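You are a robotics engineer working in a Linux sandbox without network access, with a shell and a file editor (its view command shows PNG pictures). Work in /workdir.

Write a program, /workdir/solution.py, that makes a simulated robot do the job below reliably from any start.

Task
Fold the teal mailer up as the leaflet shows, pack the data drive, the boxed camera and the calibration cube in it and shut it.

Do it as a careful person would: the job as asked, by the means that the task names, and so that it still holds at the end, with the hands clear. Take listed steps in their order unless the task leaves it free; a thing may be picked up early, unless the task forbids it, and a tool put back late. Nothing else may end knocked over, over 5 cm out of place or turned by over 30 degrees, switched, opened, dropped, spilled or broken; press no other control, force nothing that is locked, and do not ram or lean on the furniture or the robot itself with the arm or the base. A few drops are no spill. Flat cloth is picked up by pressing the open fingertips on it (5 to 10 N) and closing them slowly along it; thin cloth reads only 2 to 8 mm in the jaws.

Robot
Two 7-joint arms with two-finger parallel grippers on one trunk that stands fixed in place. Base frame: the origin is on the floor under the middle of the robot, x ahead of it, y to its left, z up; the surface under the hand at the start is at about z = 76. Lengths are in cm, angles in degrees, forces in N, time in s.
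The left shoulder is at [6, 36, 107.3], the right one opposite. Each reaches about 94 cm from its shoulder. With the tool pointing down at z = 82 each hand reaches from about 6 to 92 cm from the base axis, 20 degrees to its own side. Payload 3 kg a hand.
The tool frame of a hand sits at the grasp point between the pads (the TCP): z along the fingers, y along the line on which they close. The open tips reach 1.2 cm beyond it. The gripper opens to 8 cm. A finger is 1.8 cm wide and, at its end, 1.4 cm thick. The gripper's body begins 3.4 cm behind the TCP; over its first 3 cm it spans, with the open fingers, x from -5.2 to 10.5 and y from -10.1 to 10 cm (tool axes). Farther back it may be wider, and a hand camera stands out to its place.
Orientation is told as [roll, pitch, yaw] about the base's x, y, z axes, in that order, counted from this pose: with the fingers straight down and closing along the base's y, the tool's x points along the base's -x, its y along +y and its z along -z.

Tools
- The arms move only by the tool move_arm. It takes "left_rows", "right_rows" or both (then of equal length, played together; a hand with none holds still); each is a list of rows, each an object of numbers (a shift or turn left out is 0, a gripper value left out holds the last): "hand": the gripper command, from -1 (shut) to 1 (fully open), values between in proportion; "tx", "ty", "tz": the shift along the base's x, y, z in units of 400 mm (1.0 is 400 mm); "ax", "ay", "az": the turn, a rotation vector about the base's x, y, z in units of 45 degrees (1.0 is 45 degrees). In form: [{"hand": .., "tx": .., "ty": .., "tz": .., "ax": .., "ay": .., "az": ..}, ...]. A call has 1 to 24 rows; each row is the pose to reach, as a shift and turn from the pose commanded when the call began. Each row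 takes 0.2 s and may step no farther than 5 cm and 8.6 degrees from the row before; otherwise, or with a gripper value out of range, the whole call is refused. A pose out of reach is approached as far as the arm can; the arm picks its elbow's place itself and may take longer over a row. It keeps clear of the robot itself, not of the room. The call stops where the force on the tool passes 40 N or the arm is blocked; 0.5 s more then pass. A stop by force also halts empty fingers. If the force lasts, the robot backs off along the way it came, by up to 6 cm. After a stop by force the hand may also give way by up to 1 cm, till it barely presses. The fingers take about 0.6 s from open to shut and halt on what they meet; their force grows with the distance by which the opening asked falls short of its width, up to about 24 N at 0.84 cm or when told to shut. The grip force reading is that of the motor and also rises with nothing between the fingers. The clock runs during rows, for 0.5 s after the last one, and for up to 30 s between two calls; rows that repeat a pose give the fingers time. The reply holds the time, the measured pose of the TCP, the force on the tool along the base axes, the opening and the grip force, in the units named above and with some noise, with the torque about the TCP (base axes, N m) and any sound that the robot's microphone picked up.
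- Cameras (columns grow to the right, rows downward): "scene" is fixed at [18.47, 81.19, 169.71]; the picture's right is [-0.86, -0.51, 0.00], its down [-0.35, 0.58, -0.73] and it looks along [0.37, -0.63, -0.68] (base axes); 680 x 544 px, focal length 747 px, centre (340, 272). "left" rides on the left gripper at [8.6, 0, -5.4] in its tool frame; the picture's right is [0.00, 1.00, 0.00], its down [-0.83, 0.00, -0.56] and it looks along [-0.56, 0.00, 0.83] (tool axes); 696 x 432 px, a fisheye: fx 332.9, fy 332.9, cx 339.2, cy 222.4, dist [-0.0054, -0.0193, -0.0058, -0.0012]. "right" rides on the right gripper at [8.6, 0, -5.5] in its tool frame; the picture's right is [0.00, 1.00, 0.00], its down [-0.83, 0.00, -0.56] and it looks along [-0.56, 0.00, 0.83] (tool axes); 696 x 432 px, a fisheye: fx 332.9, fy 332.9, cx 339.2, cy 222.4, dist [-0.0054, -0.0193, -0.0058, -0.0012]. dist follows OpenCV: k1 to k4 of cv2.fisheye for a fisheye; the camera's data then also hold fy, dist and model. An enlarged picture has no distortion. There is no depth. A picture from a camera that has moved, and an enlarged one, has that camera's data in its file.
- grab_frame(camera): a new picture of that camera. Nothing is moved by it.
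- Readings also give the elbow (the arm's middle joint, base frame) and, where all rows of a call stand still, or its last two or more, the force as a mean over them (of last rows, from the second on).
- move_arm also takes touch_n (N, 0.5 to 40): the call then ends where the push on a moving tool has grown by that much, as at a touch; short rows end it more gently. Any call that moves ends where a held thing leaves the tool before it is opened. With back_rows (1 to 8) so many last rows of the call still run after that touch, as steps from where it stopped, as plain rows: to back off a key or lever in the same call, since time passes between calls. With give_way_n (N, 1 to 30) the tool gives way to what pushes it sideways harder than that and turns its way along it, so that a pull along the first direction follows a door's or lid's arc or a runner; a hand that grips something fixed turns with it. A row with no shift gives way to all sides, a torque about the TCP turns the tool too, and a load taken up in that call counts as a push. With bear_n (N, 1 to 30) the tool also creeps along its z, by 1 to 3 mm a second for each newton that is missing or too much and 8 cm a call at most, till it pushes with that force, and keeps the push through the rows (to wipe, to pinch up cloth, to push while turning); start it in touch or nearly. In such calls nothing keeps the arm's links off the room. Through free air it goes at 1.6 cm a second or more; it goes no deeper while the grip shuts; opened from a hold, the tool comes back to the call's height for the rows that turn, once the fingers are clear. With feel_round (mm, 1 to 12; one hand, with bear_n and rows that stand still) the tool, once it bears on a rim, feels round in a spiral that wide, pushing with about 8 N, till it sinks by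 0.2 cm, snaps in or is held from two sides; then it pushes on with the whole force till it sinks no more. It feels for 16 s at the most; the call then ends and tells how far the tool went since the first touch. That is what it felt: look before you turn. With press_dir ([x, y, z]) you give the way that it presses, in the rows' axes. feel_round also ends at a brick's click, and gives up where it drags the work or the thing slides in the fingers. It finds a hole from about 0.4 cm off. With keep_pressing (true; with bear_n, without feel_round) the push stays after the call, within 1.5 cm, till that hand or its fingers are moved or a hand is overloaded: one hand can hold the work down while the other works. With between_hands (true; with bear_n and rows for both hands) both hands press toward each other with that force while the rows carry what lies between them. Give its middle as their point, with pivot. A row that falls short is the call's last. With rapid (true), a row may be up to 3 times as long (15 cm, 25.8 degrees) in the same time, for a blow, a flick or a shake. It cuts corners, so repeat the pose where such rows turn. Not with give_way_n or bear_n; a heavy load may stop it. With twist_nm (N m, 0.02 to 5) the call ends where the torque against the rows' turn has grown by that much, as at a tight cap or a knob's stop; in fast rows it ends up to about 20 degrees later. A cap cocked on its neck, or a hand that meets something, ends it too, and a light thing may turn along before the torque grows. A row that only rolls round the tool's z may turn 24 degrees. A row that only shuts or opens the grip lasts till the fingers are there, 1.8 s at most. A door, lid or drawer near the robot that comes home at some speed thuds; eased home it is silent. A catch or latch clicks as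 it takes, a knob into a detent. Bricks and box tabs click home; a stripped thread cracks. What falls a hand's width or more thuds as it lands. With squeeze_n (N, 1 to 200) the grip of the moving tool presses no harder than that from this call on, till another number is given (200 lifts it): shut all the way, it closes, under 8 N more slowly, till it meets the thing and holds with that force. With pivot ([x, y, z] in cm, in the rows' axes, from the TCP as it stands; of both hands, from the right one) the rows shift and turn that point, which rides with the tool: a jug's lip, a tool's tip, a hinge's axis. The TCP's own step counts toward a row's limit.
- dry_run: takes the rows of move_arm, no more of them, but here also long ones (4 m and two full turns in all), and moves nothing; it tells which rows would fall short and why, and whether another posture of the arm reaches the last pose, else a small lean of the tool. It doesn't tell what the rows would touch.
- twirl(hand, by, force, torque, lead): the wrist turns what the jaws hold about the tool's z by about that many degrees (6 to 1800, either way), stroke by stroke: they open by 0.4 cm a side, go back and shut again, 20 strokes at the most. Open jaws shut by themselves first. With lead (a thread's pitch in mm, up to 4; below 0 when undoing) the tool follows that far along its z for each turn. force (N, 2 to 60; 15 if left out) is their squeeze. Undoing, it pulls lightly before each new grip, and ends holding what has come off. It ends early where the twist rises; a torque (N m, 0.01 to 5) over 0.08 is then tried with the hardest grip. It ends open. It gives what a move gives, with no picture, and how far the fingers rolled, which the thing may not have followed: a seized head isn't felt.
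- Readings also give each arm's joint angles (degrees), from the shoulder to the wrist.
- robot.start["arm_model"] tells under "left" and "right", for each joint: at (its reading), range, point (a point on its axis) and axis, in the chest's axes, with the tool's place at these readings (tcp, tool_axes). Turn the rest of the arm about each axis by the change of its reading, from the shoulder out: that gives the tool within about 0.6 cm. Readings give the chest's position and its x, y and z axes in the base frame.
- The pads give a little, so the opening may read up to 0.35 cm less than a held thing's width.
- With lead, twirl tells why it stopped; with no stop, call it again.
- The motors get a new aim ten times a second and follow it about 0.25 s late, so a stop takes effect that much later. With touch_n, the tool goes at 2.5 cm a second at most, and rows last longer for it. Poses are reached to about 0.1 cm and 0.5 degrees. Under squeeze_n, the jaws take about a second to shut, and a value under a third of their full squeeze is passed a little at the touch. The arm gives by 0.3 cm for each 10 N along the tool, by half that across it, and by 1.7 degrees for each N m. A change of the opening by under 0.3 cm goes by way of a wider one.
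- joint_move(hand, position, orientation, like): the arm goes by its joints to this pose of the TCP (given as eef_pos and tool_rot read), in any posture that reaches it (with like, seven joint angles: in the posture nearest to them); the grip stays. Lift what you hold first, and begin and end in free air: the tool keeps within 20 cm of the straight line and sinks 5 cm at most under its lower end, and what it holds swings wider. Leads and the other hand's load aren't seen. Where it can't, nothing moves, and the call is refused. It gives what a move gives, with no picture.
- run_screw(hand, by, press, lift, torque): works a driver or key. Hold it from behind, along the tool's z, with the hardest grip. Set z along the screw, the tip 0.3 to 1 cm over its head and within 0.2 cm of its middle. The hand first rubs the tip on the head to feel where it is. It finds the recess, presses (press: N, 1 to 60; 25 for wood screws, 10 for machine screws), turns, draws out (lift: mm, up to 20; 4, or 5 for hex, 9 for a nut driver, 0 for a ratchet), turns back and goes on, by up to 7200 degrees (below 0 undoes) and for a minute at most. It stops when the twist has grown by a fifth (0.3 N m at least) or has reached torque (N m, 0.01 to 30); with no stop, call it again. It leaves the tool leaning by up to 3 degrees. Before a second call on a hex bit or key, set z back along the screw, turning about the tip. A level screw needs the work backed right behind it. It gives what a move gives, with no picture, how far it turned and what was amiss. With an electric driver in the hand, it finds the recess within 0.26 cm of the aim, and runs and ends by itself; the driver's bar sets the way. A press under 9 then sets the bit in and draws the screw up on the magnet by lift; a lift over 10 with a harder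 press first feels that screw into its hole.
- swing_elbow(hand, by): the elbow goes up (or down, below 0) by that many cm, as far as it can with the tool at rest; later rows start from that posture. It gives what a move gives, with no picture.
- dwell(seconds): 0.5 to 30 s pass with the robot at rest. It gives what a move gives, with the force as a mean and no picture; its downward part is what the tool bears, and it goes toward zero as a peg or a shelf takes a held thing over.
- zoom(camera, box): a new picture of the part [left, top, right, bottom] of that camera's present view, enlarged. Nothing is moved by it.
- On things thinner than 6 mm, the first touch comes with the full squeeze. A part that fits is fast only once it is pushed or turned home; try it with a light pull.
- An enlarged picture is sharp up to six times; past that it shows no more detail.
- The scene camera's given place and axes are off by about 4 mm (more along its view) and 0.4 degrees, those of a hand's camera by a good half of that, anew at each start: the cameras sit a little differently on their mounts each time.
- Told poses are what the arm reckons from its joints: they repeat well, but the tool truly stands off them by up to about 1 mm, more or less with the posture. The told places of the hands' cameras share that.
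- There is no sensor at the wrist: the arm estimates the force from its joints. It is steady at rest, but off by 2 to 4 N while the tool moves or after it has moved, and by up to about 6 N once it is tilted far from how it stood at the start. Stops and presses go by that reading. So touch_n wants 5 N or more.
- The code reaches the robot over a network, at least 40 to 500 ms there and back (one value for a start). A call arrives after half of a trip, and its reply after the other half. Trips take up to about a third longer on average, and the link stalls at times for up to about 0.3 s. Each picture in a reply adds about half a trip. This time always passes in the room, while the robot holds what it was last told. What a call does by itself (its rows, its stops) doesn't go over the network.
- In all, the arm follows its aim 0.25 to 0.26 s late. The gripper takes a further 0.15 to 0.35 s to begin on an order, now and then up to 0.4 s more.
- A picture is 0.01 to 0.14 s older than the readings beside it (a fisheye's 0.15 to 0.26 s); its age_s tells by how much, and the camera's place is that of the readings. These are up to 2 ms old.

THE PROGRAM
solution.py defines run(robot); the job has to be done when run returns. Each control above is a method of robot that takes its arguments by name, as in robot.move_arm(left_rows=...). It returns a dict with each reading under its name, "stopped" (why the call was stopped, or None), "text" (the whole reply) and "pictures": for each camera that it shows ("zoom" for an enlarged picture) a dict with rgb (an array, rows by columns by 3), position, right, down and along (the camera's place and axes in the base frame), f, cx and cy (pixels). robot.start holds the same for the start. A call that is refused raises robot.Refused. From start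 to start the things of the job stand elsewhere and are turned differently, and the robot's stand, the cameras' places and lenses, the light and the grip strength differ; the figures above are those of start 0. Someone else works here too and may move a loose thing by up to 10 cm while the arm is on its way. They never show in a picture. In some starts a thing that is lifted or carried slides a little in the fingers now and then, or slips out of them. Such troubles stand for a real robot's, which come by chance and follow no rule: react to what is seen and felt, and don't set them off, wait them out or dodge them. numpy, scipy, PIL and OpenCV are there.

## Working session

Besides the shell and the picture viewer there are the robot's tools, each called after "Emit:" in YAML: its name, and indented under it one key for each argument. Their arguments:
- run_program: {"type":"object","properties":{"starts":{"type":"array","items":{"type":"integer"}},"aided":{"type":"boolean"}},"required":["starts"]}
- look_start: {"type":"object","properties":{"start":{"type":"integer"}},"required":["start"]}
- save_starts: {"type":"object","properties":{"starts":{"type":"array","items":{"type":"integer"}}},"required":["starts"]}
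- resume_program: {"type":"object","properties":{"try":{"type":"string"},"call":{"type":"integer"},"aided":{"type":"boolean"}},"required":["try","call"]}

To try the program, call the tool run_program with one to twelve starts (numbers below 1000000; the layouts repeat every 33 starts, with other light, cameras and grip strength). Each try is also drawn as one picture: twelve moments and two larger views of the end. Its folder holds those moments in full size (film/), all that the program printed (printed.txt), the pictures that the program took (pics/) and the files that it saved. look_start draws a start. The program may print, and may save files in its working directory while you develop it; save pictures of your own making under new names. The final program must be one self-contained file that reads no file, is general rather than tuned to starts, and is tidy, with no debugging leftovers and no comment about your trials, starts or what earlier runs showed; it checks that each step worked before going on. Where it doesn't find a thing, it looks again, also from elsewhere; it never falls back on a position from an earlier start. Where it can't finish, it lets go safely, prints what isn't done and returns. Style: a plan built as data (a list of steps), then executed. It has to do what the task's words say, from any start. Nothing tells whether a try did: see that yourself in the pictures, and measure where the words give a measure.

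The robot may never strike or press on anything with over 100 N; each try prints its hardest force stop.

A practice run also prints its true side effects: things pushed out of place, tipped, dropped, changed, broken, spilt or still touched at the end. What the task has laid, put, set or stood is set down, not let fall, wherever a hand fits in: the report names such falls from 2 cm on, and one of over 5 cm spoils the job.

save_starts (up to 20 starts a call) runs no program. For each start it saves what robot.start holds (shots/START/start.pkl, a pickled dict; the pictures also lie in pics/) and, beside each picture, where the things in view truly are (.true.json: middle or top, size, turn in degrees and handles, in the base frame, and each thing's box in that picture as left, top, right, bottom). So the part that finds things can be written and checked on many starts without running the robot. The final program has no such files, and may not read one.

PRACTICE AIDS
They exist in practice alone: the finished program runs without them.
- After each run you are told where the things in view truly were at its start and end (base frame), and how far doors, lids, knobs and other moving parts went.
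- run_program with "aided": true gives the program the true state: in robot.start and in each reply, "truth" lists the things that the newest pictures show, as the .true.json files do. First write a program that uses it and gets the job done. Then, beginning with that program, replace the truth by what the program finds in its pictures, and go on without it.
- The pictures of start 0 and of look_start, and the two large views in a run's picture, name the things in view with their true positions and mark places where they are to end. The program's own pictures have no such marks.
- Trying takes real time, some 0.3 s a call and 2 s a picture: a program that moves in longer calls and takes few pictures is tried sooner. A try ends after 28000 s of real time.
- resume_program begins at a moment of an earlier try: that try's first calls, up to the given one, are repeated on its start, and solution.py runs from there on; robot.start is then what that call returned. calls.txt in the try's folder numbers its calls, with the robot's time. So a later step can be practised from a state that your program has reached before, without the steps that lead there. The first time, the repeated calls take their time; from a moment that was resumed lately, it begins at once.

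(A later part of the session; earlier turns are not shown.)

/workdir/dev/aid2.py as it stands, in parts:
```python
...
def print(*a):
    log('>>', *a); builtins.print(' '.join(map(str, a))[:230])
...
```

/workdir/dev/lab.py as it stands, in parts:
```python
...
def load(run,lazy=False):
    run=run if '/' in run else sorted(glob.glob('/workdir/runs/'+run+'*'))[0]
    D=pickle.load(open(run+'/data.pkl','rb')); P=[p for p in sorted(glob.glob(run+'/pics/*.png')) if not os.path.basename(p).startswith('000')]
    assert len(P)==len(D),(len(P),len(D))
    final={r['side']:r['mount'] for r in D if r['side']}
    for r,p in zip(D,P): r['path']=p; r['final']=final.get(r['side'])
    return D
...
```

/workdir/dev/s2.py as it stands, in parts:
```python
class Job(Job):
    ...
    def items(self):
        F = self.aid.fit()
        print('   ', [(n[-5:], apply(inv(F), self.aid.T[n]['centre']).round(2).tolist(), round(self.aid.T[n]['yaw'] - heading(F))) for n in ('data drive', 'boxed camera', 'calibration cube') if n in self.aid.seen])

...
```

```bash
cd /workdir/dev; sed -n 1,330p p4_job.py
```

```text
# ---------------------------------------------------------------- the work

class Bench:
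    """What is known of the mailer, and moves given in its axes."""

    def __init__(self, robot):
        self.arms = Arms(robot)
        self.eyes = Eyes(robot, self.arms)
        self.frame, self.bend = None, dict.fromkeys(CREASES, 0.0)
        self.map = self.place = self.holder = None
        self.resting, self.things, self.clicks_before = set(), {}, {}

    def world(self, stops):
        return [(self.frame @ stop[0], stop[1]) if isinstance(stop, tuple) else self.frame @ stop for stop in stops]

    def go(self, side, *stops, **options):
        self.go_both({side: stops}, **options)

    def go_both(self, paths, **options):
        self.resting -= set(paths)
        self.arms.move_both({side: self.world(stops) for side, stops in paths.items()}, **options)

    def at(self, side):
        return inv(self.frame) @ self.arms.aim[side]

    def prepare(self, side, *stops, beside=()):
        self.arms.prepare(side, self.world(stops), self.world(beside))

    def touch_down(self, side, depth, force=8.0, step=0.3):
        require(self.arms.touch(side, shift(0, 0, -depth) @ self.arms.aim[side], force, step),
                "the hand did not meet the card")

    def pinch(self, side):
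        require(0.1 < self.arms.jaws(side, 0) < 0.6, "the jaws did not close on the card")

    def vantage(self, side, target, attitude, height):
        """A pose within reach, in the base frame, from which the hand's camera sees the target."""
        sight = attitude[:3, :3] @ (-sin(22), 0, cos(22))
        pose, link = put(attitude, target + sight * height / sight[2], LENS), self.arms.links[side]
        while link.spare(pose) < 3:
            pose = shift(*unit(link.shoulder - pose[:3, 3])[:2], 0) @ pose
        return pose

    def lookout(self, side):
        """The pose, high beside the mailer, from which a hand looks at it and sets out."""
        attitude = rz(heading(self.frame)) @ along_u(side, 8)
        return inv(self.frame) @ self.vantage(side, apply(self.frame, (3, 0, 6)), attitude, 36)

    def aside(self, side):
        pose = put(along_u(side, 10), (-2, side * 27, 22))
        return shift(max(0, 48 - (self.frame @ pose)[0, 3]), 0, 0) @ pose

    def rest(self, *sides):
        paths = {side: [(self.lookout(side), OPEN)] * 3 for side in sides if side not in self.resting}
        if paths:
            self.go_both(paths)
        self.resting |= set(sides)

    def look(self, *creases):
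        """Measures the mailer's place and these creases with the free hands' cameras."""
        for _ in range(3):
            sides = [side for side in NAME if side != self.holder]
            self.rest(*sides)
            views = [self.eyes.grab(side) for side in sides]
            state = self.eyes.measure(views, self.frame, self.bend, creases)
            if state:
                self.frame, self.bend = state
                return
            if self.holder:
                self.unhold()
            else:
                self.frame = self.eyes.search(views + [self.eyes.grab()], self.bend, *ANYWHERE)
                self.resting.clear()
        raise Trouble("the mailer was not recognised")

    def survey(self):
        """Finds the blank, calibrates the hands' cameras on it and maps the table."""
        self.frame = self.eyes.search([self.eyes.grab(side) for side in (LEFT, RIGHT, None)], {}, *ANYWHERE)
        views = []
        for side in NAME:
            front = self.vantage(side, apply(self.frame, (6, 0, 0)), rz(heading(self.frame) / 2) @ DOWN, 44)
            self.go(-side, self.aside(-side))
            self.go(side, *[(inv(self.frame) @ front, OPEN)] * 3)
            views.append(self.eyes.grab(side))
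            self.rest(side)
        self.rest(*NAME)
        views += [self.eyes.grab(side) for side in NAME]
        self.frame = self.eyes.calibrate(views, self.eyes.search(views, {}, *ANYWHERE))
        require(min(self.eyes.support([view], self.frame, {}) for view in views) > 0.7, "the blank was not found")
        self.map = TableMap(views, self.frame)

    def glance(self, side):
        """Just before a touch: makes sure that the mailer is still where it was seen."""
        self.go(side, *[self.at(side)] * 2)
        require(self.eyes.confirms(self.eyes.grab(side), self.frame, self.bend), "the mailer has been moved")

    def press(self, side, attitude, u, v, force, beside=()):
        """Holds the flat card down on the table."""
        spot = put(attitude, (u, v, CARD + HALF_PAD * abs(attitude[2, 0]) + 0.8))
        over = shift(0, side * 2, 12) @ spot
        self.prepare(side, over, spot, beside=beside)
        self.go(side, (over, OPEN))
        self.glance(side)
        self.go(side, spot)
        self.touch_down(side, 1.4)
        self.holder = side
        self.arms.bear(side, force)

    def hold(self, side):
        """Has this hand hold the blank down by the flat side wall on its side."""
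        if self.holder != side:
            if self.holder:
                self.unhold()
                self.look()
            self.press(side, along_u(side, 8), 0, side * 18.2, 20)

    def unhold(self):
        if self.holder:
            side, self.holder = self.holder, None
            self.arms.rise(side, 8)
            self.go(side, self.aside(side))
            self.rest(side)

    def let_go(self):
        """Opens both hands and takes them back and up, from wherever they are."""
        self.holder = None
        for side in set(NAME) - self.resting:
            arms = self.arms
            arms.aim[side] = arms.pose(side)
            if arms.aim[side][2, 3] < TABLE + 28:
                arms.play({side: [(arms.aim[side], min(OPEN, max(arms.gap[side], arms.width(side) + 1.5)))]})
                arms.play({side: [arms.aim[side] @ shift(0, 0, -7)]}, step=2)
                arms.play({side: [shift(0, 0, max(0, TABLE + 30 - arms.aim[side][2, 3])) @ arms.aim[side]]})


class Folding(Bench):
    """From the flat blank to the open box."""

    def find_edge(self, side, spot):
        """Creeps along the table up to the front wall's cut edge; tells how far and how high the finger then is."""
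        def lowest():
            corners = [(x, y, TIP) for x in (-HALF_PAD, HALF_PAD) for y in (-FINGER, FINGER)]
            return apply(inv(self.frame) @ self.arms.pose(side), corners)[:, 2].min()

        self.go(side, spot(3, 0.8))
        self.touch_down(side, 1.0, 6, 0.15)
        floor = lowest() - CARD
        height, pushes = floor + 0.09, []
        self.go(side, spot(3, 1.2), spot(-0.7, 1.2), spot(-0.7, height + 0.3), step=2)
        for depth in np.arange(-0.5, 1.5, 0.2):
            self.go(side, *[spot(depth, height)] * 3)
            pushes.append(-self.arms.force(side) @ self.frame[:3, 0])
            if pushes[-1] - pushes[0] > 4:
                return depth + (7 - pushes[-1] + pushes[0]) / 14, height
            height += 0.4 * (0.08 - lowest() + floor)
        raise Trouble("the finger did not meet the blank's edge")

    def tip_base(self):
        """With the lid held down, tips the base up by the front wall, which breaks both their creases."""
        far = self.frame @ put(along_u(RIGHT, 20), (14.2, -4.5, 0.6))
        s = LEFT if self.arms.links[RIGHT].spare(far) > 2 else RIGHT
        lean, v, radius, top = 15 if s == LEFT else 22, s * 2.8, 11.43 + HINGE_U, 66
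        hinge, attitude = vec(HINGE_U, 0, CARD / 2), along_u(s, lean)

        def spot(depth, height):
            return put(attitude, (-11.43 + depth - FINGER, v, height + HALF_PAD * sin(lean)))

        def hook(angle, gap=OPEN):
            edge = apply(turn((0, 1, 0), angle, hinge), (-11.43, v, 0))
            return put(along_u(s, lean, -24), edge, (0, -s * gap / 2, TIP - 2.2))

        def carry(base, front):
            return (turn((0, 1, 0), base, hinge) @ turn((0, 1, 0), front, vec(-HINGE_U, 0, CARD / 2))
                    @ turn((0, 1, 0), -top, hinge) @ hook(top, CARD))

        self.place = self.map.best_place(self.frame, BLANK)
        self.press(-s, along_u(-s, 20), 14.2, -s * 4.5, 24, [hook(45), hook(top)])
        self.prepare(s, spot(3, 6), spot(0, 0), spot(8, 15), hook(12), hook(40), hook(top),
                     carry(top - 20, 28), carry(20, 63), carry(0, 90))
        first = 12
        if self.bend["back"] < 8:
            self.go(s, (spot(3, 6), 0.0))
            depth, height = self.find_edge(s, spot)

            def arc(angle, reach=radius):
                reach -= CARD * sin(angle)
                return spot(depth + radius - reach * cos(angle), height + reach * sin(angle))

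            self.go(s, arc(0), arc(0), *[arc(angle) for angle in sweep(0, 60, 3.5)])
            self.go(s, arc(59, radius + 1.5), step=1)
        else:
            first = min(12, self.bend["back"] - 2)
        self.go(s, (shift(-3, 0, 4) @ hook(45), OPEN), shift(-2.5, 0, 4) @ hook(first),
                shift(-2, 0, 0) @ hook(first), hook(first), step=2)
        self.go(s, *[hook(angle) for angle in sweep(first, top, 4)])
        self.go(s, *[(hook(top, gap), gap) for gap in sweep(OPEN, 1.0, 0.5)], (hook(top, CARD), 0.0))
        self.pinch(s)
        self.arms.wait(8)
        self.go(s, *[carry(base, (top - base) * 1.4) for base in sweep(top, top - 20, 3)])
        self.holder = None
        self.arms.rise(-s, 3)
        self.go(-s, put(along_u(-s, 20), (14, -s * 18, 12)), self.aside(-s))
        self.go(s, *[carry(base, 90 - base * 62 / (top - 20)) for base in sweep(top - 20, 0, 3)])
        self.bend["back"] = 29
        self.drag(s, 48)

    def drag(self, side, set_angle):
        """Slides the mailer to the work place by its pinched front wall, and lets that spring back to its set."""
        grip, springy = self.at(side), set_angle < 70
        self.go(side, shift(0, 0, 0.3) @ grip)
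        self.frame, self.bend["front"] = self.place, 89
        self.go_both({side: [shift(0, 0, 0.3) @ grip], -side: [self.aside(-side)]}, step=1.0, swing=2.5)
        self.go(side, grip)
        if springy:
            self.hold(-side)
        self.arms.jaws(side, OPEN if springy else 4)
        self.bend["front"] = set_angle
        self.arms.rise(side, 8)
        self.go(side, self.aside(side))

    def astray(self):
        off = inv(self.place) @ self.frame
        return np.linalg.norm(off[:2, 3]) > 3.5 or abs(heading(off)) > 7

    def handy(self):
        """Whether the folded box stands at the best place for packing."""
        self.place = self.map.best_place(self.frame, BOX)
        return not self.astray()

    def fetch(self):
        """Takes the mailer by its front wall and brings it to the work place."""
        self.unhold()
        s = max(NAME, key=lambda side: min(self.arms.links[side].spare(frame @ put(along_u(side), (-5.7, 0, 3)))
                                           for frame in (self.frame, self.place)))
        upright = put(along_u(s, 10), (-HINGE_U - 0.1, s * 2.8, 3.3))

        def grip(angle):
            return turn((0, 1, 0), angle - 90, vec(-HINGE_U, 0, CARD / 2)) @ upright

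        first = max(60, self.bend["front"])
        over = grip(first) @ shift(0, 0, -9)
        way = [self.aside(s), (over, 4.0 if first > 60 else 6.0)]
        self.go(-s, self.aside(-s))
        self.prepare(s, *way, upright, inv(self.frame) @ self.place @ upright)
        self.go(s, *way)
        self.glance(s)
        self.go(s, grip(first))
        self.pinch(s)
        self.go(s, *[grip(angle) for angle in sweep(first, 90, 5)])
        self.drag(s, self.bend["front"])

    @staticmethod
    def behind(side, end, reach, v, angle, tilt=0.0, inset=1.9):
        """Open jaws along u whose trailing finger bears from outside on the front (end -1) or back (end 1) wall."""
        r, drop = (reach, 1.9) if angle < 90 else (reach - inset, 0.0)
        point = (end * (HINGE_U + r * cos(angle) + 0.15 * sin(angle)), v,
                 0.15 + r * sin(angle) - 0.15 * cos(angle) - drop)
        return put(along_u(side, 8, tilt), point, (0, end * side * OPEN / 2, TIP))

    def front_wall(self):
        """Folds the front wall far over, so that it springs back to upright."""
        def at(angle):
            return self.behind(LEFT, -1, WALL, -3.5, angle,
                               inset=WALL - np.interp(angle, (90, 120, 160), (4.3, 5.2, 3.2)))

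        self.hold(RIGHT)
        first = max(28, self.bend["front"] - 15)
        way = [put(along_u(LEFT, 8), (-8, 8, 18)), shift(0, 0, 7) @ at(first)]
        stroke = [at(first)] + [at(angle) for angle in (*sweep(first, 126, 6), *sweep(126, 159, 4))]
        self.prepare(LEFT, *way, *stroke[::4])
        self.go(LEFT, *way)
        self.go(LEFT, *stroke, step=3)
        self.arms.wait(8)
        self.go(LEFT, *[at(angle) for angle in sweep(159, 70, 8)], shift(0, 0, 6) @ at(70), way[0])
        self.bend["front"] = 85

    def back_wall(self):
        """Swings the lid over the base and presses the back wall down, so that it springs back to upright."""
        reach = 21.85

        def at(angle, inset=1.9):
            v, tilt = np.interp(angle, (35, 90), (3, -1)), np.interp(angle, (112, 142, 160), (0, 38, 20))
            return self.behind(LEFT, 1, reach, v, angle, tilt, inset)

        self.hold(RIGHT)
        first = max(12, self.bend["back"] + 0.74 * self.bend["lid"] - 8)
        over = shift(0, 0, 7) @ at(first)
        way = [shift(0, 0, max(0, 22 - over[2, 3])) @ over, over]
        stroke = [at(angle) for angle in (first, *sweep(first, 142, 4))]
        stroke += [at(142, inset) for inset in sweep(1.9, reach - 4.4, 1.2)]
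        stroke += [at(angle, reach - 4.4) for angle in sweep(142, 156, 2)]
        back = stroke[-21:][::-1] + [at(angle) for angle in sweep(142, 72, 4)]
        self.prepare(LEFT, *way, *stroke[::3])
        self.go(LEFT, *way)
        self.go(LEFT, *stroke, step=3)
        self.arms.wait(8)
        self.go(LEFT, *back, shift(0, 0, 7) @ at(72))
        self.bend.update({"back": 88, ("back ear", LEFT): -14, ("back ear", RIGHT): -14})

    def ear(self, s, wall):
        """Swings a wall's ear far inward, so that it springs back to square."""
        end, name = 1 if wall == "back" else -1, (wall + " ear", s)
        self.hold(-s)
        hinge = apply(unfold({wall: min(90, self.bend[wall] + 3)})[wall],
                      (end * (HINGE_U + (3.3 if end > 0 else 1)), s * EAR_V, CARD / 2)) * (1, 1, 0)

        def at(angle):
            out, normal = vec(-end * sin(angle), s * cos(angle), 0), vec(end * cos(angle), s * sin(angle), 0)
            if end > 0:
                attitude = rz(s * min(angle, 90)) @ along_u(s, np.interp(angle, (0, 90, 150), (18, 20, 22)))
                point = hinge + np.interp(angle, (90, 125), (3.0, 4.3)) * out + 0.15 * normal + (0, 0, 3.0)
                return put(attitude, point, (-HALF_PAD, s * OPEN / 2, TIP))
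            point = hinge + np.interp(angle, (0, 80, 100, 130), (3.6, 4.6, 3.4, 4.3)) * out + 0.15 * normal
            corner = np.interp(angle, (80, 100), (-HALF_PAD, HALF_PAD))
            return put(along_v(s, 18), point + (0, 0, 1.6), (corner, -s * FINGER, TIP))

        first = min(self.bend[name], 50) - (16 if end > 0 else 28)
        way = [self.aside(s), (shift(0, s * 3, 7) @ at(first), OPEN if end > 0 else 0.0)]
        stroke = [shift(0, s * 3, 0) @ at(first)] + [at(angle) for angle in (first, *sweep(first, 160, 6))]
        self.prepare(s, *way, *stroke[::3])
        self.go(s, *way)
        self.go(s, *stroke, step=3)
        self.arms.wait(5)
        self.go(s, *[at(angle) for angle in sweep(160, 110, 10)], shift(-max(end, 0), 0, 7) @ at(110),
                put(along_v(s), (-4, s * 16, 14)), self.aside(s))
        self.bend[name] = 90

    def right_back_wall(self):
```

```bash
cd /workdir/dev; sed -n 330,640p p4_job.py; cat p5_plan.py
```

```text
    def right_back_wall(self):
        """Brings the back wall upright again; folding its ears has leant it outward."""
        def at(angle):
            return self.behind(LEFT, 1, 21.85, 1.0, angle)

        self.hold(RIGHT)
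        first = self.bend["back"] + 0.74 * self.bend["lid"] - 9
        stops = [shift(0, 0, 8) @ at(first), at(first)]
        stops += [at(angle) for angle in (*sweep(first, 98, 4), *sweep(98, 80, 4))] + [shift(0, 0, 7) @ at(80)]
        self.prepare(LEFT, *stops)
        self.go(LEFT, *stops)
        self.bend["back"] = 88

    def side_wall(self, s):
        """Rolls the box to get under a side wall, folds that up and over the ears, and pushes its tabs home."""
        if self.holder:
            self.unhold()
            self.look()
        grip = put(along_u(-s, 10, -1.5), (-HINGE_U - 0.1, -s * 6.4, 3.3))
        gap, roll, attitude = 5.2, 20, along_v(s, 0, -5)

        def rolled(angle):
            return turn((s, 0, 0), angle, vec(0, -s * (HINGE_V + 0.15), 0))

        def up(angle, tip=0.0):
            lean = np.interp(angle + tip, (20, 50, 80), (25, 20, 0))
            lag = np.interp(angle + tip, (20, 60, 76), (1.0, 1.1, 1.9))
            edge = (0, s * (HINGE_V + 12 * cos(angle) + 0.15 * sin(angle)), 0.15 + 12 * sin(angle))
            return put(along_v(s, lean, -5), apply(rolled(tip), edge), (0, -s * (gap / 2 + FINGER), TIP - lag))

        def over(angle):
            r = np.interp(angle, (0, 70, 90), (4.3, 5.2, 6.0))
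            point = (0, s * (HINGE_V - r * sin(angle) + 0.15 * cos(angle)), 5.95 + r * cos(angle) + 0.15 * sin(angle))
            return put(attitude, point, (0, -s * (gap / 2 + FINGER), TIP))

        def down(angle):
            r = np.interp(angle, (0, 45, 65, 90), (3.95, 4.3, 4.6, 3.2))
            v = 8.66 - r * cos(angle) - 0.15 * sin(angle)
            opening = 9.48 + 0.3 * cos(angle) - v
            point = (0, s * v, 5.95 - r * sin(angle) + 0.15 * cos(angle))
            return put(attitude, point, (0, -s * opening / 2, TIP)), opening

        wait = put(along_v(s, 20), (0, s * 28, 14))
        self.clicks_before.setdefault(s, self.arms.clicks)
        self.prepare(-s, self.aside(-s), shift(0, 0, 9) @ grip, grip, rolled(roll) @ grip)
        self.go_both({-s: [self.aside(-s), (shift(0, 0, 9) @ grip, 4.0)], s: [self.aside(s)]})
        self.glance(-s)
        self.go(-s, grip)
        self.pinch(-s)
        self.prepare(s, wait, up(0, roll), up(55), up(90), over(45), over(90), down(90))
        self.go(s, (wait, gap))
        if self.doubled(s):
            self.go(s, (shift(0, 0, 6) @ down(90)[0], 2.5), down(90)[0])
        else:
            self.go(-s, *[rolled(angle) @ grip for angle in sweep(0, roll, 4)])
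            self.go(s, shift(0, s * 2, -0.5) @ up(0, roll), shift(0, s * 0.5, 0) @ up(0, roll), step=2)
            parts = sweep(0, 1, 0.06)
            self.go_both({s: [up(55 * k, roll * (1 - k)) for k in parts],
                          -s: [rolled(roll * (1 - k)) @ grip for k in parts]})
            self.go(s, *[up(angle) for angle in sweep(55, 90, 5)])
            self.go(s, *[over(angle) for angle in sweep(0, 90, 6)])
            self.go(s, *[down(angle) for angle in sweep(0, 90, 4)])
        self.latch(s)
        self.arms.jaws(-s, 4)
        self.arms.rise(-s, 8)
        self.go_both({side: [self.aside(side)] for side in NAME})
        self.bend = bent_to(self.bend, ("outer", s), 90)
        self.bend.update({"front": 88, "back": 86, ("front ear", s): 90, ("back ear", s): 90})

    def latch(self, side):
        """Squeezes the double wall and strokes it downward till its tabs click into the base."""
        pinched = self.at(side)
        for _ in range(3):
            self.go(side, pinched)
            self.arms.jaws(side, 0)
            self.arms.jaws(side, 0.85)
            self.go(side, shift(0, 0, 2.9 - pinched[2, 3]) @ pinched, step=0.2)
            self.arms.play({side: [self.arms.aim[side]] * 8}, bear_n=20)
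            self.arms.jaws(side, 3)
            self.arms.rise(side, 2)
            if self.clicked(side):
                break
        self.go(side, shift(0, 0, 5) @ pinched)

    def clicked(self, side):
        return self.arms.clicks >= self.clicks_before.get(side, math.inf) + 2

    def doubled(self, side):
        """Whether this side wall was last seen upright, with its inner half down."""
        return self.bend["outer", side] > 82


class Packing(Folding):
    """From the tray into the box."""

    def find(self, item):
        """Looks for an item where it was last seen, and then from other places."""
        near = [self.things[item][:3, 3]] if item in self.things else []
        for x, y in [point[:2] for point in near] + [(60, -24), (72, -12), (50, -30), (52, 4)]:
            self.resting.discard(RIGHT)
            self.arms.move(RIGHT, *[(self.vantage(RIGHT, vec(x, y, TABLE), DOWN, 36), OPEN)] * 3)
            pose = self.eyes.find(self.eyes.grab(RIGHT), item)
            if pose is not None:
                self.things[item] = pose
                return pose
        raise Trouble("the %s was not found" % item.name)

    def way_to_grip(self, item, pose):
        """The turn of the item's axes and the tilt of the tool with which both it and its place are in reach."""
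        def cost(choice):
            grip = self.grip_on(item, choice[1])
            ends = pose @ rz(choice[0]) @ grip, self.frame @ shift(*item.route[-1]) @ grip
            spare = min(self.arms.links[RIGHT].spare(end) for end in ends)
            return 40 * max(0, 1.5 - spare) + 5 * choice[1] + abs(wrap(heading(pose) + choice[0] - 10))

        return min(((spin, tilt) for spin in range(0, 360, 90 if item is CUBE else 180) for tilt in (0, 6, 12, 18)),
                   key=cost)

    @staticmethod
    def grip_on(item, tilt):
        """The tool's pose in the axes of the item, whose origin is the middle of its underside."""
        return put(along_v(RIGHT, 0, -tilt), (-item.behind, 0, item.size[2] - item.depth))

    def pick(self, item):
        """Grips the item; tells the tool's pose in the item's axes, and the tool's tilt."""
        arms, pose = self.arms, self.find(item)
        for attempt in range(4):
            spin, tilt = self.way_to_grip(item, pose)
            grip = self.grip_on(item, tilt)
            over = shift(0, 0, 9) @ pose @ rz(spin) @ grip
            if attempt == 0:
                arms.move(RIGHT, shift(0, 0, 14) @ over)
                arms.prepare(RIGHT, [over, shift(0, 0, -9) @ over, self.frame @ shift(-3, -17, 7) @ grip,
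                                     self.frame @ shift(0, 0, 7) @ grip, self.frame @ shift(0, 0, 0) @ grip])
            arms.move(RIGHT, *[(over, OPEN)] * 3)
            last, pose = pose @ rz(spin), self.eyes.find(self.eyes.grab(RIGHT), item)
            require(pose is not None, "the %s is no longer where it was" % item.name)
            pose = self.things[item] = pose @ rz(round(wrap(heading(last) - heading(pose)) / 90) * 90)
            if np.linalg.norm((pose - last)[:3, 3]) < 1.5:
                break
        goal = pose @ grip
        arms.move(RIGHT, (shift(0, 0, 3.2) @ goal, item.size[1] + 1.6))
        require(not arms.touch(RIGHT, goal, 9, 0.5), "a finger met something beside the " + item.name)
        require(abs(arms.jaws(RIGHT, 0) - item.size[1]) < 0.45, "the jaws did not close on the " + item.name)
        return grip, tilt

    def pack(self, item):
        self.unhold()
        self.go(LEFT, self.aside(LEFT))
        grip, tilt = self.pick(item)
        attitude, picked = along_v(RIGHT, 0, -tilt), self.at(RIGHT)
        under = item.size[2] - item.depth

        def at(u, v, w):
            return put(attitude, (u - item.behind, v, w))

        route = [at(u, v, w + (tilt / 30 if w < 2.2 else 0)) for u, v, w in item.route]
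        u, v, _ = item.route[0]
        low, high = 4.1 + under, 7.1 + under
        self.go(RIGHT, shift(0, 0, 2) @ picked, shift(0, 0, 3.7) @ picked, step=2)
        wide = min(-25.5, picked[1, 3])
        self.go(RIGHT, shift(0, wide - picked[1, 3], 3.7) @ picked, at(-3, wide, low), at(-3, -17, low),
                at(-3, -14, high), at(-2, v, high), at(u, v, high), step=3)
        self.go(RIGHT, *route, step=1)
        self.arms.jaws(RIGHT, item.size[1] + 0.6)
        u, v, _ = item.route[-1]
        self.go(RIGHT, at(u, v, 8), at(-3, v, 10), step=2)
        self.things[item] = self.frame @ shift(u, v, CARD)
        self.go(RIGHT, at(-8, -4, 24))

    def packed(self, item):
        """Whether the item lies flat in the box, clear of the way of the wings and the tuck."""
        return self.eyes.packed(self, item)


class Job(Packing):
    """From the packed box to the shut one."""

    def lid_axes(self, lid):
        """Origin in the middle of the lid's crease, w along the lid, u out of its back."""
        back = self.bend["back"]
        return shift(*apply(unfold({"back": back})["back"], (LID_U, 0, CARD / 2))) @ ry(90 - back - lid)

    def tuck_axes(self, lid, tuck):
        return self.lid_axes(lid) @ shift(0, 0, TUCK_U - LID_U) @ ry(-tuck)

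    def tuck_grip(self, side):
        """The pose, in the tuck's axes, that pinches it as near to its middle as the arm reaches."""
        tuck = self.frame @ self.tuck_axes(self.bend["lid"], self.bend["tuck"])
        for lean, v in ((15, 0), (15, 2.5), (20, 4), (27, 5)):
            grip = put(along_u(side, lean), (0, side * v, 2.4))
            if self.arms.links[side].spare(tuck @ grip) > 2.5:
                break
        return grip

    def wing(self, s):
        """With the other hand holding the lid by its tuck, folds a wing far inward."""
        self.unhold()
        lid = self.lid_axes(self.bend["lid"])
        grip = self.tuck_axes(self.bend["lid"], self.bend["tuck"]) @ self.tuck_grip(-s)

        def at(angle):
            r = np.interp(angle, (0, 80, 100, 125), (3.4, 3.8, 3.2, 3.7))
            ahead = r * sin(angle) - 0.15 * cos(angle)
            gap = min(4.5, ahead + 0.15 + np.interp(angle, (110, 140), (2.0, 0.0))) if angle > 100 else 4.5
            y = np.interp(angle, (82, 98), (gap / 2 + FINGER, gap / 2))
            point = (-ahead, s * (WING_V + r * cos(angle) + 0.15 * sin(angle)), 6.3)
            return lid @ put(along_u(s, 70), point, (-HALF_PAD, -s * y, TIP)), gap

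        first = min(self.bend["wing", s], 60) - 20
        start, stroke = at(first)[0], [at(angle) for angle in sweep(first, 158, 6)]
        way = [self.aside(s), (put(along_u(s, 40), (6, s * 22, 17)), 4.5), shift(0, s * 6, 0) @ start]
        self.go(s, self.aside(s))
        self.prepare(-s, grip @ shift(0, 0, -7), grip)
        self.go(-s, (grip @ shift(0, 0, -7), 4.0))
        self.glance(-s)
        self.go(-s, grip)
        self.pinch(-s)
        self.prepare(s, *way, *stroke[::4])
        self.go(s, *way)
        self.go(s, start, step=2)
        self.go(s, *stroke)
        self.arms.wait(3)
        self.go(s, *[at(angle) for angle in sweep(158, 100, 7)], shift(0, s * 7, 1) @ at(100)[0],
                put(along_u(s, 40), (4, s * 23, 18)), self.aside(s))
        self.arms.jaws(-s, 4)
        self.go(-s, grip @ shift(0, 0, -7))
        self.bend["wing", s] = 91

    def hold_box(self, s):
        """Has this hand bear down on the side wall on its side."""
        if self.holder != s:
            self.unhold()
            spot = put(along_u(s, 40), (0, s * 9.5, 6.15))
            way = [self.aside(s), (shift(0, s * 6, 6) @ spot, 7.0)]
            self.prepare(s, *way, spot)
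            self.go(s, *way)
            self.glance(s)
            self.go(s, shift(0, 0, 0.9) @ spot)
            self.touch_down(s, 1.6)
            self.holder = s
            self.arms.bear(s, 22)

    def tuck(self):
        """Bends the tuck, so that a finger can later turn it under the lid."""
        s = RIGHT
        self.hold_box(-s)
        lid, tuck, grip = self.bend["lid"], self.bend["tuck"], self.tuck_grip(s)

        def at(k):
            return self.tuck_axes(lid - k * lid, tuck + k * (78 - tuck)) @ grip

        away, stroke = shift(0, 0, -5), [at(k) for k in sweep(0, 1, 0.05)]
        self.prepare(s, at(0) @ away, at(0), *stroke[3::4])
        self.go(s, (at(0) @ away, 4.0))
        self.go(s, at(0), step=2)
        self.pinch(s)
        self.go(s, *stroke)
        self.arms.wait(4)
        self.go(s, *[at(k) for k in sweep(1, 0.5, 0.05)])
        self.arms.jaws(s, 4)
        self.go(s, at(0.5) @ away, step=2)
        self.bend["tuck"] = 39

    def shut(self):
        """One finger lowers the lid while the other turns the tuck in behind the front wall."""
        s = RIGHT if self.arms.links[RIGHT].spare(self.frame @ put(along_u(RIGHT), (5, 0, 24))) > 1.5 else LEFT
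        self.hold_box(-s)
        gap, attitude = 5.15, along_u(s, 0, -9)

        def lid(angle):
            return shift(5.55, 0, 5.96) @ ry(-angle)

        def on_tuck(angle, bent, r=3.5):
            outer = FINGER * np.interp(angle + bent, (90, 108), (1, 0))
            point = apply(lid(angle) @ shift(0, 0, TUCK_U - LID_U) @ ry(-bent), (0.15, 0, r + outer * 0.6))
            return put(attitude, point, (0, -s * (gap / 2 + outer), TIP))

        def on_both(angle, bent):
            return min((on_tuck(angle, bent, r) for r in np.arange(1, 4.6, 0.02)),
                       key=lambda pose: abs(apply(inv(lid(angle)) @ pose, (0, s * gap / 2, TIP))[0] - 0.15))

        def on_lid(angle):
            return put(attitude, apply(lid(angle), (0.15, 0, 6.0)), (0, s * 3.5, TIP)), 7.0

        def through(pose, *states):
            return [pose(*(a + k * (b - a))) for a, b in zip(np.array(states), np.array(states[1:]))
                    for k in sweep(0, 1, 4 / max(4, abs(b - a).max()))]

        angle, bent = self.bend["back"] + self.bend["lid"] - 90, self.bend["tuck"]
        first = on_tuck(angle - 8, bent)
        strokes = [through(on_tuck, (angle - 8, bent), (angle + 2, bent), (30, bent + 16), (50, bent + 20), (55, 80)),
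                   through(on_both, (55, 85), (55, 112), (62, 112), (72, 104)),
                   [on_lid(72)] * 3 + [on_lid(angle) for angle in sweep(72, 93, 2)]]
        self.prepare(s, shift(0, 0, 5) @ first, first, *sum(strokes, [])[::4])
        self.go(s, (shift(0, 0, 5) @ first, gap), first)
        for stroke in strokes:
            self.go(s, *stroke)
        self.arms.wait(3)
        self.arms.rise(s, 8)
        self.go(s, self.aside(s))
        self.unhold()
        self.bend.update(back=91, lid=91, tuck=88)


# ---------------------------------------------------------------- the plan

Step = namedtuple("Step", "text act creases done")
TRIES = 2


def make_plan(job):
    def bent(name, least, most=180):
        return lambda: least <= job.bend[name] <= most

    def do(action, *arguments):
        return lambda: action(*arguments)

    walls = ["front", "back"]
    plan = [
        Step("find the blank", job.survey, None, lambda: job.map is not None),
        Step("break the creases of the front and back walls", job.tip_base, walls, bent("front", 20)),
        Step("stand the front wall up", job.front_wall, ["front"], bent("front", 80)),
        Step("stand the back wall up", job.back_wall, ["back"], bent("back", 78)),
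    ]
    plan += [Step("fold the %s %s ear in" % (NAME[s], wall), do(job.ear, s, wall), [wall, (wall + " ear", s)],
                  bent((wall + " ear", s), 78)) for s in (RIGHT, LEFT) for wall in ("back", "front")]
    plan += [Step("bring the back wall upright", job.right_back_wall, ["back"], bent("back", 82))]
    plan += [Step("fold the %s side wall over and lock it" % NAME[s], do(job.side_wall, s), [("outer", s)],
                  lambda s=s: job.clicked(s) and job.doubled(s)) for s in (LEFT, RIGHT)]
    plan += [Step("set the box handy for packing", job.fetch, [], job.handy)]
    plan += [Step("pack the " + item.name, do(job.pack, item), [], do(job.packed, item)) for item in (DRIVE, CAMERA, CUBE)]
    plan += [Step("fold the %s wing in" % NAME[s], do(job.wing, s), [("wing", s)], bent(("wing", s), 84))
             for s in (LEFT, RIGHT)]
    plan += [Step("bend the tuck", job.tuck, ["tuck"], bent("tuck", 28)),
             Step("shut the lid with the tuck inside", job.shut, ["lid", "tuck"], bent("lid", 86))]
    return plan


def carry_out(job, step, refused):
    """Does a step, and does it again from a new look till its check holds."""
    for _ in range(TRIES):
        if step.done():
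            return True
        try:
            if job.place is not None and job.bend["front"] > 20 and job.astray():
                job.fetch()
            else:
                step.act()
        except (Trouble, refused) as trouble:
            print("%s: %s" % (step.text, trouble))
            job.let_go()
        if step.creases is not None:
            job.look(*step.creases)
    return step.done()


def run(robot):
    job = Job(robot)
    plan = make_plan(job)
    for number, step in enumerate(plan):
        try:
            if carry_out(job, step, robot.Refused):
                continue
        except (Trouble, robot.Refused) as trouble:
            print("%s: %s" % (step.text, trouble))
        job.let_go()
        print("Not done: " + "; ".join(left.text for left in plan[number:]))
        return
    print("The mailer is folded, packed and shut.")
```

```bash
cd /workdir/dev; cat aid2.py; cat tf.py; cat lab.py; cat res.py
```

```text
# DEV SHIM
import pickle, builtins, traceback
np.set_printoptions(precision=2, suppress=True, linewidth=190)
LOG = open('log.txt', 'w')
def log(*a): builtins.print(*a, file=LOG, flush=True)
def print(*a):
    log('>>', *a); builtins.print(' '.join(map(str, a))[:230])
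TN = {'front': 'front wall', 'back': 'back wall', 'lid': 'lid', 'tuck': 'tuck'}
for _s in (1, -1):
    for _k, _n in (('front ear', 'front ear'), ('back ear', 'back ear'), ('wing', 'lid wing'), ('outer', 'outer wall'), ('top', 'wall top'), ('inner', 'inner wall')):
        TN[_k, _s] = NAME[_s] + ' ' + _n
SHORT = {k: (k[0].upper() if isinstance(k, str) else 'LR'[k[1] < 0] + ''.join(w[0] for w in k[0].split())) for k in TN}
SHORT['lid'] = 'Lid'
PIV = {'front ear': -8.62, 'back ear': 8.62, 'wing': 16.78}
class Aid:
    def __init__(s): s.T = {}; s.ang = {}; s.seen = {}; s.frame = np.eye(4); s.n = 0; s.data = []; s.snaps = []; s.job = None; s.step = ''
    def take(s, r):
        if 'truth' not in r: return
        s.seen = {t['name']: t for t in r['truth']}; s.T.update(s.seen)
        for k, n in TN.items():
            for t in r['truth']:
                if t['name'] == 'teal mailer ' + n or (k == 'tuck' and 'tuck' in t['name']): s.ang[k] = t.get('now', 0); s.seen[k] = t
        s.fit()
    def fit(s):
        if 'teal mailer' not in s.seen: return s.frame
        m = s.T['teal mailer']; P = unfold(s.ang); a = []; b = []
        for k, (par, pt, ax, _) in PANELS.items():
            if k in s.seen and (par == 'base' or par in s.seen and abs(s.ang.get(par, 0)) < 0.3 and abs(P[par][2, 2] - 1) < 1e-4 and s.seen[k]['pivot'][2] < 76.5):
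                a.append((PIV.get(k[0], pt[0]), pt[1])); b.append(s.seen[k]['pivot'][:2])
        yaw = m['yaw'] + 90; c = vec(*m['centre'][:2])
        if len(a) >= 2 and not m.get('tilt'):
            a = np.array(a); b = np.array(b); da = a - a.mean(0); db = b - b.mean(0)
            yaw = math.degrees(math.atan2((da[:, 0] * db[:, 1] - da[:, 1] * db[:, 0]).sum(), (da * db).sum()))
            c = np.mean(b, 0) - rz(yaw)[:2, :2] @ np.mean(a, 0)
        s.frame = shift(*c, 76.0) @ rz(yaw)
        return s.frame
    def angles(s, ang=None):
        ang = s.ang if ang is None else ang
        return ' '.join(f"{SHORT[k]}{'=' if k in s.seen or ang is not s.ang else '?'}{ang[k]:.0f}" for k in TN if abs(ang.get(k, 0)) > 2.4)
    def item(s, item):
        t = s.T.get(item.name)
        return None if t is None else shift(*t['centre'][:2], t['centre'][2] - item.size[2] / 2) @ rz(t['yaw'])
    def call(s, name, kw, r):
        s.n += 1; s.take(r); j = s.job
        if 'left_eef_pos' not in r or j is None or j.frame is None: return
        j.arms.reading = r; G = j.frame
        fr = [f.name for f in traceback.extract_stack() if f.name in vars(Folding) or f.name in vars(Packing) or f.name in vars(Job) or f.name in ('press', 'look', 'unhold', 'let_go', 'survey')]
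        out = f"#{s.n} {r['time']:.0f}s {fr[-1] if fr else ''} {name[:5] if name != 'move_arm' else ''}"
        for h in NAME:
            if NAME[h] + '_rows' in kw or kw.get('hand') == NAME[h] or j.holder == h:
                out += f" {'LR'[h<0]}{apply(inv(G), j.arms.pose(h)[:3,3]).round(1)} F{(G[:3,:3].T@j.arms.force(h)).round(0)} g{j.arms.width(h):.2f} q6:{j.arms.joints(h)[5]:.0f}"
        (ca, ra), (cb, rb) = (j.arms.links[h].balls(j.arms.joints(h)) for h in NAME); cl = (np.linalg.norm(ca[:, None] - cb, axis=2) - ra[:, None] - rb).min()
        if cl < 9: out += f" cl{cl:.1f}"
        if 'reach' in r['text']: out += f" q{j.arms.joints(1).round()}{j.arms.joints(-1).round()}"
        d = inv(G) @ s.frame; out += f" | {s.angles()} | d{d[0,3]:.2f},{d[1,3]:.2f},{heading(d):.1f}"
        if s.T.get('teal mailer', {}).get('tilt'): out += f" tilt{s.T['teal mailer']['tilt']}"
        if fr and fr[-1] in ('pack', 'pick'):
            for it in (DRIVE, CAMERA, CUBE):
                if it.name in s.seen and np.linalg.norm((s.item(it) - j.arms.pose(RIGHT))[:3, 3]) < 4.5:
                    out += f" inhand{apply(inv(j.arms.pose(RIGHT)), s.T[it.name]['centre'])} t{s.T[it.name].get('tilt')}"
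        if r.get('stopped'): out += ' STOP ' + r['stopped'][:110]
        for l in r['text'].split('\n'):
            if l.startswith('heard') or 'reach' in l: out += ' ' + l[:140]
        log(out.replace('. ', ' ').replace('.]', ']').replace('[ ', '[').replace('  ', ' '))
        s.snaps.append((str(s.n), s.frame, dict(s.ang), {h: (j.arms.pose(h), j.arms.width(h)) for h in NAME}, {k: v for k, v in s.T.items() if 'foot_top_z' in v}))
    def save(s):
        pickle.dump(s.snaps, open('snaps.pkl', 'wb')); pickle.dump(s.data, open('data.pkl', 'wb'))
AID = Aid()
class Spy:
    def __init__(s, robot): s.r = robot; s.start = robot.start; s.Refused = robot.Refused; AID.take(robot.start)
    def __getattr__(s, name):
        def f(**kw):
            r = getattr(s.r, name)(**kw); AID.call(name, kw, r); return r
        return f
RealEyes = Eyes
class Eyes(RealEyes):
    def grab(s, side=None):
        v = RealEyes.grab(s, side); j = AID.job
        fr = [f.name for f in traceback.extract_stack()][-3:-1]
        v.record = dict(n=AID.n, step=AID.step, by=fr, side=side, camera={k: x for k, x in v.picture.items() if k != 'rgb'}, balls=s.arms.balls(), mount=s.mounts.get(side), frame=AID.frame, ang=dict(AID.ang),
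                        seen=[k for k in AID.seen], things={k: t for k, t in AID.T.items() if 'foot_top_z' in t}, belief=(j.frame, dict(j.bend)), tools={h: s.arms.pose(h) for h in NAME})
        AID.data.append(v.record)
        return v
    def measure(s, views, frame, bend, creases):
        for v in views: v.record.update(frame=AID.frame, ang=dict(AID.ang), creases=creases)
        if TRUTH: return AID.frame, {**bend, **AID.ang}
        st = RealEyes.measure(s, views, frame, bend, creases)
        if st is None: log('>> MEASURE FAILED')
        return st
    def confirms(s, view, frame, bend):
        ok = RealEyes.confirms(view, frame, bend); d = np.linalg.norm((AID.frame - frame)[:2, 3])
        if ok != (d < 1): log('>> CONFIRMS', ok, 'at', d)
        return d < 1 if TRUTH else ok
    if TRUTH or not hasattr(RealEyes, 'find'):
        def find(s, view, item): return AID.item(item) if item.name in AID.seen else None
        def packed(s, job, item):
            p = AID.item(item)
            return p is not None and (abs(apply(inv(AID.frame), p[:3, 3])) < (4, 7, 1)).all()
real_run, real_carry, real_init = run, carry_out, Bench.__init__
def init(s, robot): real_init(s, robot); AID.job = s
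Bench.__init__ = init
RESUME = None
STATES = {}
def plain(k): return k.name if isinstance(k, Item) else k
def carry_out(job, step, refused):
    global RESUME
    if RESUME:
        if step.text != RESUME['step']: return True
        R, RESUME = RESUME, None
        job.frame, job.bend, job.place, job.holder, job.resting, job.clicks_before = R['job']
        job.things = {it: R['things'][it.name] for it in (DRIVE, CAMERA, CUBE) if it.name in R['things']}
        job.map = TableMap.__new__(TableMap); job.map.__dict__.update(R['map'])
        job.eyes.__dict__.update(R['eyes']); job.arms.aim, job.arms.gap, job.arms.clicks = R['arms']
        AID.T, AID.ang, AID.frame, AID.n = R['aid']; job.arms.reading = {**R['reading'], **job.arms.reading}
    if job.map is not None:
        import copy
        STATES[step.text] = copy.deepcopy(dict(step=step.text, job=(job.frame, job.bend, job.place, job.holder, job.resting, job.clicks_before), things={k.name: v for k, v in job.things.items()},
            map={k: v.astype(np.float16).astype(np.float32) for k, v in vars(job.map).items()}, eyes={k: v for k, v in vars(job.eyes).items() if k not in ('robot', 'arms')}, arms=(job.arms.aim, job.arms.gap, job.arms.clicks), aid=(AID.T, AID.ang, AID.frame, AID.n),
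            reading={k: v for k, v in job.arms.reading.items() if k not in ('pictures', 'truth')}))
        pickle.dump(STATES, open('states.pkl', 'wb'))
    AID.step = step.text; log('=====', step.text); ok = real_carry(job, step, refused); AID.save()
    if job.frame is not None:
        d = inv(AID.frame) @ job.frame
        log('----', ok, 'at', AID.frame[:2, 3], round(heading(AID.frame), 1), f'err {d[0,3]:.2f},{d[1,3]:.2f},{heading(d):.1f}', 'true', AID.angles(), '|| est', AID.angles(job.bend), [(it.name[-4:], apply(inv(AID.frame), AID.item(it)[:3, 3]).round(1).tolist(), round(heading(inv(AID.frame) @ AID.item(it)))) for it in (DRIVE, CAMERA, CUBE) if it in job.things and AID.item(it) is not None])
    return ok
def run(robot):
    try: real_run(Spy(robot))
    finally: AID.save()
exec(open('/workdir/dev/lab.py').read())
from multiprocessing import Pool
def jobs(runs):
    for run in runs:
        for i,r in enumerate(load(run)):
            kind='far' if r['by'][1]=='find' or (r['by'][1]=='survey' and r['side']==-1) else 'near' if r['by'][1]=='pick' else 'box' if r['by'][1]=='look' and r['step'][:4]=='pack' else None
            if kind:
                for it in (DRIVE,CAMERA,CUBE): yield run,i,kind,it.name
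def one(job):
    run,i,kind,name=job; D=load(run); r=D[i]; it=[x for x in(DRIVE,CAMERA,CUBE) if x.name==name][0]; v=view_of(r); E=Eyes(None,None)
    t=r['things'].get(name)
    if t is None: return None
    T=lying(*t['centre'][:2],t['yaw'],t['centre'][2]-it.size[2]/2)
    if kind=='box': near,reach=r['frame'][:3,3],8
    else:
        d=v.pose[:3,2]; near=v.pose[:3,3]+d*(76-v.pose[2,3])/d[2]; reach=26 if kind=='far' else 13
    t0=time.time(); P=E.find(v,it,near,reach); d=inv(T)@P
    vis=v.shows(apply(T,grid((0,0,it.size[2]),np.array(it.size)/2,(1,1,0)))).all() and np.abs(T[:2,3]-near[:2]).max()<reach
    return kind,name,vis,E.score,d[0,3],d[1,3],d[2,3],wrap(heading(d),90 if it is CUBE else 180),run[-7:],i,time.time()-t0,P
if __name__=='__main__':
    runs=sorted(sum([glob.glob('/workdir/runs/'+a) for a in sys.argv[1:]],[]))
    with Pool(2) as p: R=[r for r in p.map(one,list(jobs(runs)),1) if r]
    pickle.dump(R,open('/tmp/tf.pkl','wb'))
    for kind in('far','near','box'):
        for it in (DRIVE,CAMERA,CUBE):
            S=[r for r in R if r[0]==kind and r[1]==it.name]; hit=[r for r in S if np.hypot(r[4],r[5])<.9 and abs(r[7])<10]; miss=[r for r in S if not any(r is h for h in hit)]
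            if not hit: continue
            H=np.array([r[3:8] for r in hit if r[2]] or [[0]*5])
            print(kind,it.name[-6:],len(hit),'score',np.percentile(H[:,0],(0,10,50)),'rms',np.sqrt((H[:,1:]**2).mean(0)),'max',abs(H[:,1:]).max(0),'| false',np.array(sorted([r[3] for r in miss])[::-1][:3]),'missed',[(r[8],r[9],round(float(r[3]),2)) for r in miss if r[2]][:6])
    print(np.max([r[10] for r in R]))
import pickle, json, time, sys
for f in ('p0_geo.py','p1_arm.py','p2_see.py','p3_eyes.py'): exec(open('/workdir/dev/'+f).read())
np.set_printoptions(precision=2,suppress=True,linewidth=170)
NOBALLS=(np.array([[0,0,900.]]),np.array([1.]))
def draw(view,outs,scale=2,crop=True):
    im=cv2.resize(view.picture['rgb'],None,fx=scale,fy=scale,interpolation=cv2.INTER_CUBIC)[:,:,::-1].copy(); allp=[]
    for o,parts in outs:
        P=o.place(parts)[o.keep]; c,r=view.project(P); ok=o.support(); allp.append(np.c_[c,r])
        for x,y,g,f in zip(c,r,ok,o.found): cv2.circle(im,(int(x*scale),int(y*scale)),1,(0,255,0) if g else (0,0,255) if not f else (0,255,255),-1)
    if crop and len(np.vstack(allp)):
        a=np.vstack(allp); lo=np.maximum(0,(a.min(0)-25)*scale).astype(int); hi=((a.max(0)+25)*scale).astype(int); im=im[lo[1]:hi[1],lo[0]:hi[0]]
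    return im
def sheet(ims,cols,w,path='/tmp/m.png'):
    ims=[cv2.resize(i,None,fx=min(w/i.shape[1],w/i.shape[0]),fy=min(w/i.shape[1],w/i.shape[0]),interpolation=cv2.INTER_AREA) for i in ims]; rows=[]
    for k in range(0,len(ims),cols):
        h=max(i.shape[0] for i in ims[k:k+cols]); R=np.zeros((h,w*cols,3),np.uint8)
        for j,i in enumerate(ims[k:k+cols]): R[:i.shape[0],j*w:j*w+min(w,i.shape[1])]=i[:,:w]
        rows.append(R)
    cv2.imwrite(path,np.vstack(rows))
import glob,os
def load(run,lazy=False):
    run=run if '/' in run else sorted(glob.glob('/workdir/runs/'+run+'*'))[0]
    D=pickle.load(open(run+'/data.pkl','rb')); P=[p for p in sorted(glob.glob(run+'/pics/*.png')) if not os.path.basename(p).startswith('000')]
    assert len(P)==len(D),(len(P),len(D))
    final={r['side']:r['mount'] for r in D if r['side']}
    for r,p in zip(D,P): r['path']=p; r['final']=final.get(r['side'])
    return D
def view_of(r):
    v=View({**r['camera'],'rgb':cv2.imread(r['path'])[:,:,::-1].copy()},r['balls'],r['side'])
    if r['side']: v.pose=Eyes.mounted(v,r['final'])
    return v
def mapim(M,frames=(),pts=None):
    im=np.dstack([np.clip(M.room*25,0,255),np.clip(M.inward*60,0,120),(M.room==0)*200]).astype(np.uint8); im=cv2.resize(im,None,fx=2,fy=2)
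    for F,col in frames:
        for _,_,_,o in PANELS.values():
            c=(apply(F,[(*p,0) for p in o])[:,:2]-M.CORNER)/M.CELL*2; cv2.polylines(im,[c[:,::-1].astype(np.int32)],True,col,1)
    return im[::-1,::-1].copy()
import sys,glob,re
# compact summary of runs
for run in sorted(sum([glob.glob('/workdir/runs/'+a+'*') for a in sys.argv[1:]],[])):
    L=open(run+'/log.txt').read().split('\n'); out=[]; step=''
    for l in L:
        if l.startswith('====='): step=l[6:]
        if l.startswith('>>'): out.append('   '+l[:210])
        if l.startswith('----') and 'est' in l:
            e=[float(x) for x in re.search(r'err (\S+)',l)[1].split(',')]
            T=dict((k,int(v)) for k,v in re.findall(r'(\w+)=(-?\d+)',l.split('||')[0])); E=dict((k,int(v)) for k,v in re.findall(r'(\w+)=(-?\d+)',l.split('||')[1]))
            bad=[f'{k}{T[k]}/{E.get(k,0)}' for k in T if abs(T[k]-E.get(k,0))>(2 if k=='B' else 9 if k[1:] in('o','t','i') else 5)]
            if max(map(abs,e[:2]))>.28 or abs(e[2])>1 or bad: out.append(f'   ? {step[:26]} {e} {bad}')
            last=l
    print(run.split('/')[-1],re.search(r'at \[.*?\] \S+',last)[0],last[last.find('[('):].replace(' ','') if '[(' in last else ''); print('\n'.join(out))
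```

```bash
cd /workdir/dev; ls -la /tmp/tp.pkl; python - <<'E'
import pickle,numpy as np,cv2
D=pickle.load(open('/tmp/tp.pkl','rb'))
ims=[]
for k,a in D.items():
    print(k,a.shape,a.min(),a.max())
    b=(a-a.min())/(a.max()-a.min())*255
    ims.append(cv2.resize(b.T.astype(np.uint8),None,fx=3,fy=3))
cv2.imwrite('/tmp/m.png',np.vstack(ims))
E
```

```text
-rw-r--r-- 1 agent agent 345901 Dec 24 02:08 /tmp/tp.pkl
data drive (240, 120) -1.314835 1.751543
boxed camera (240, 120) -1.2995421 3.1397057
calibration cube (240, 120) -1.5496044 1.0265477
```

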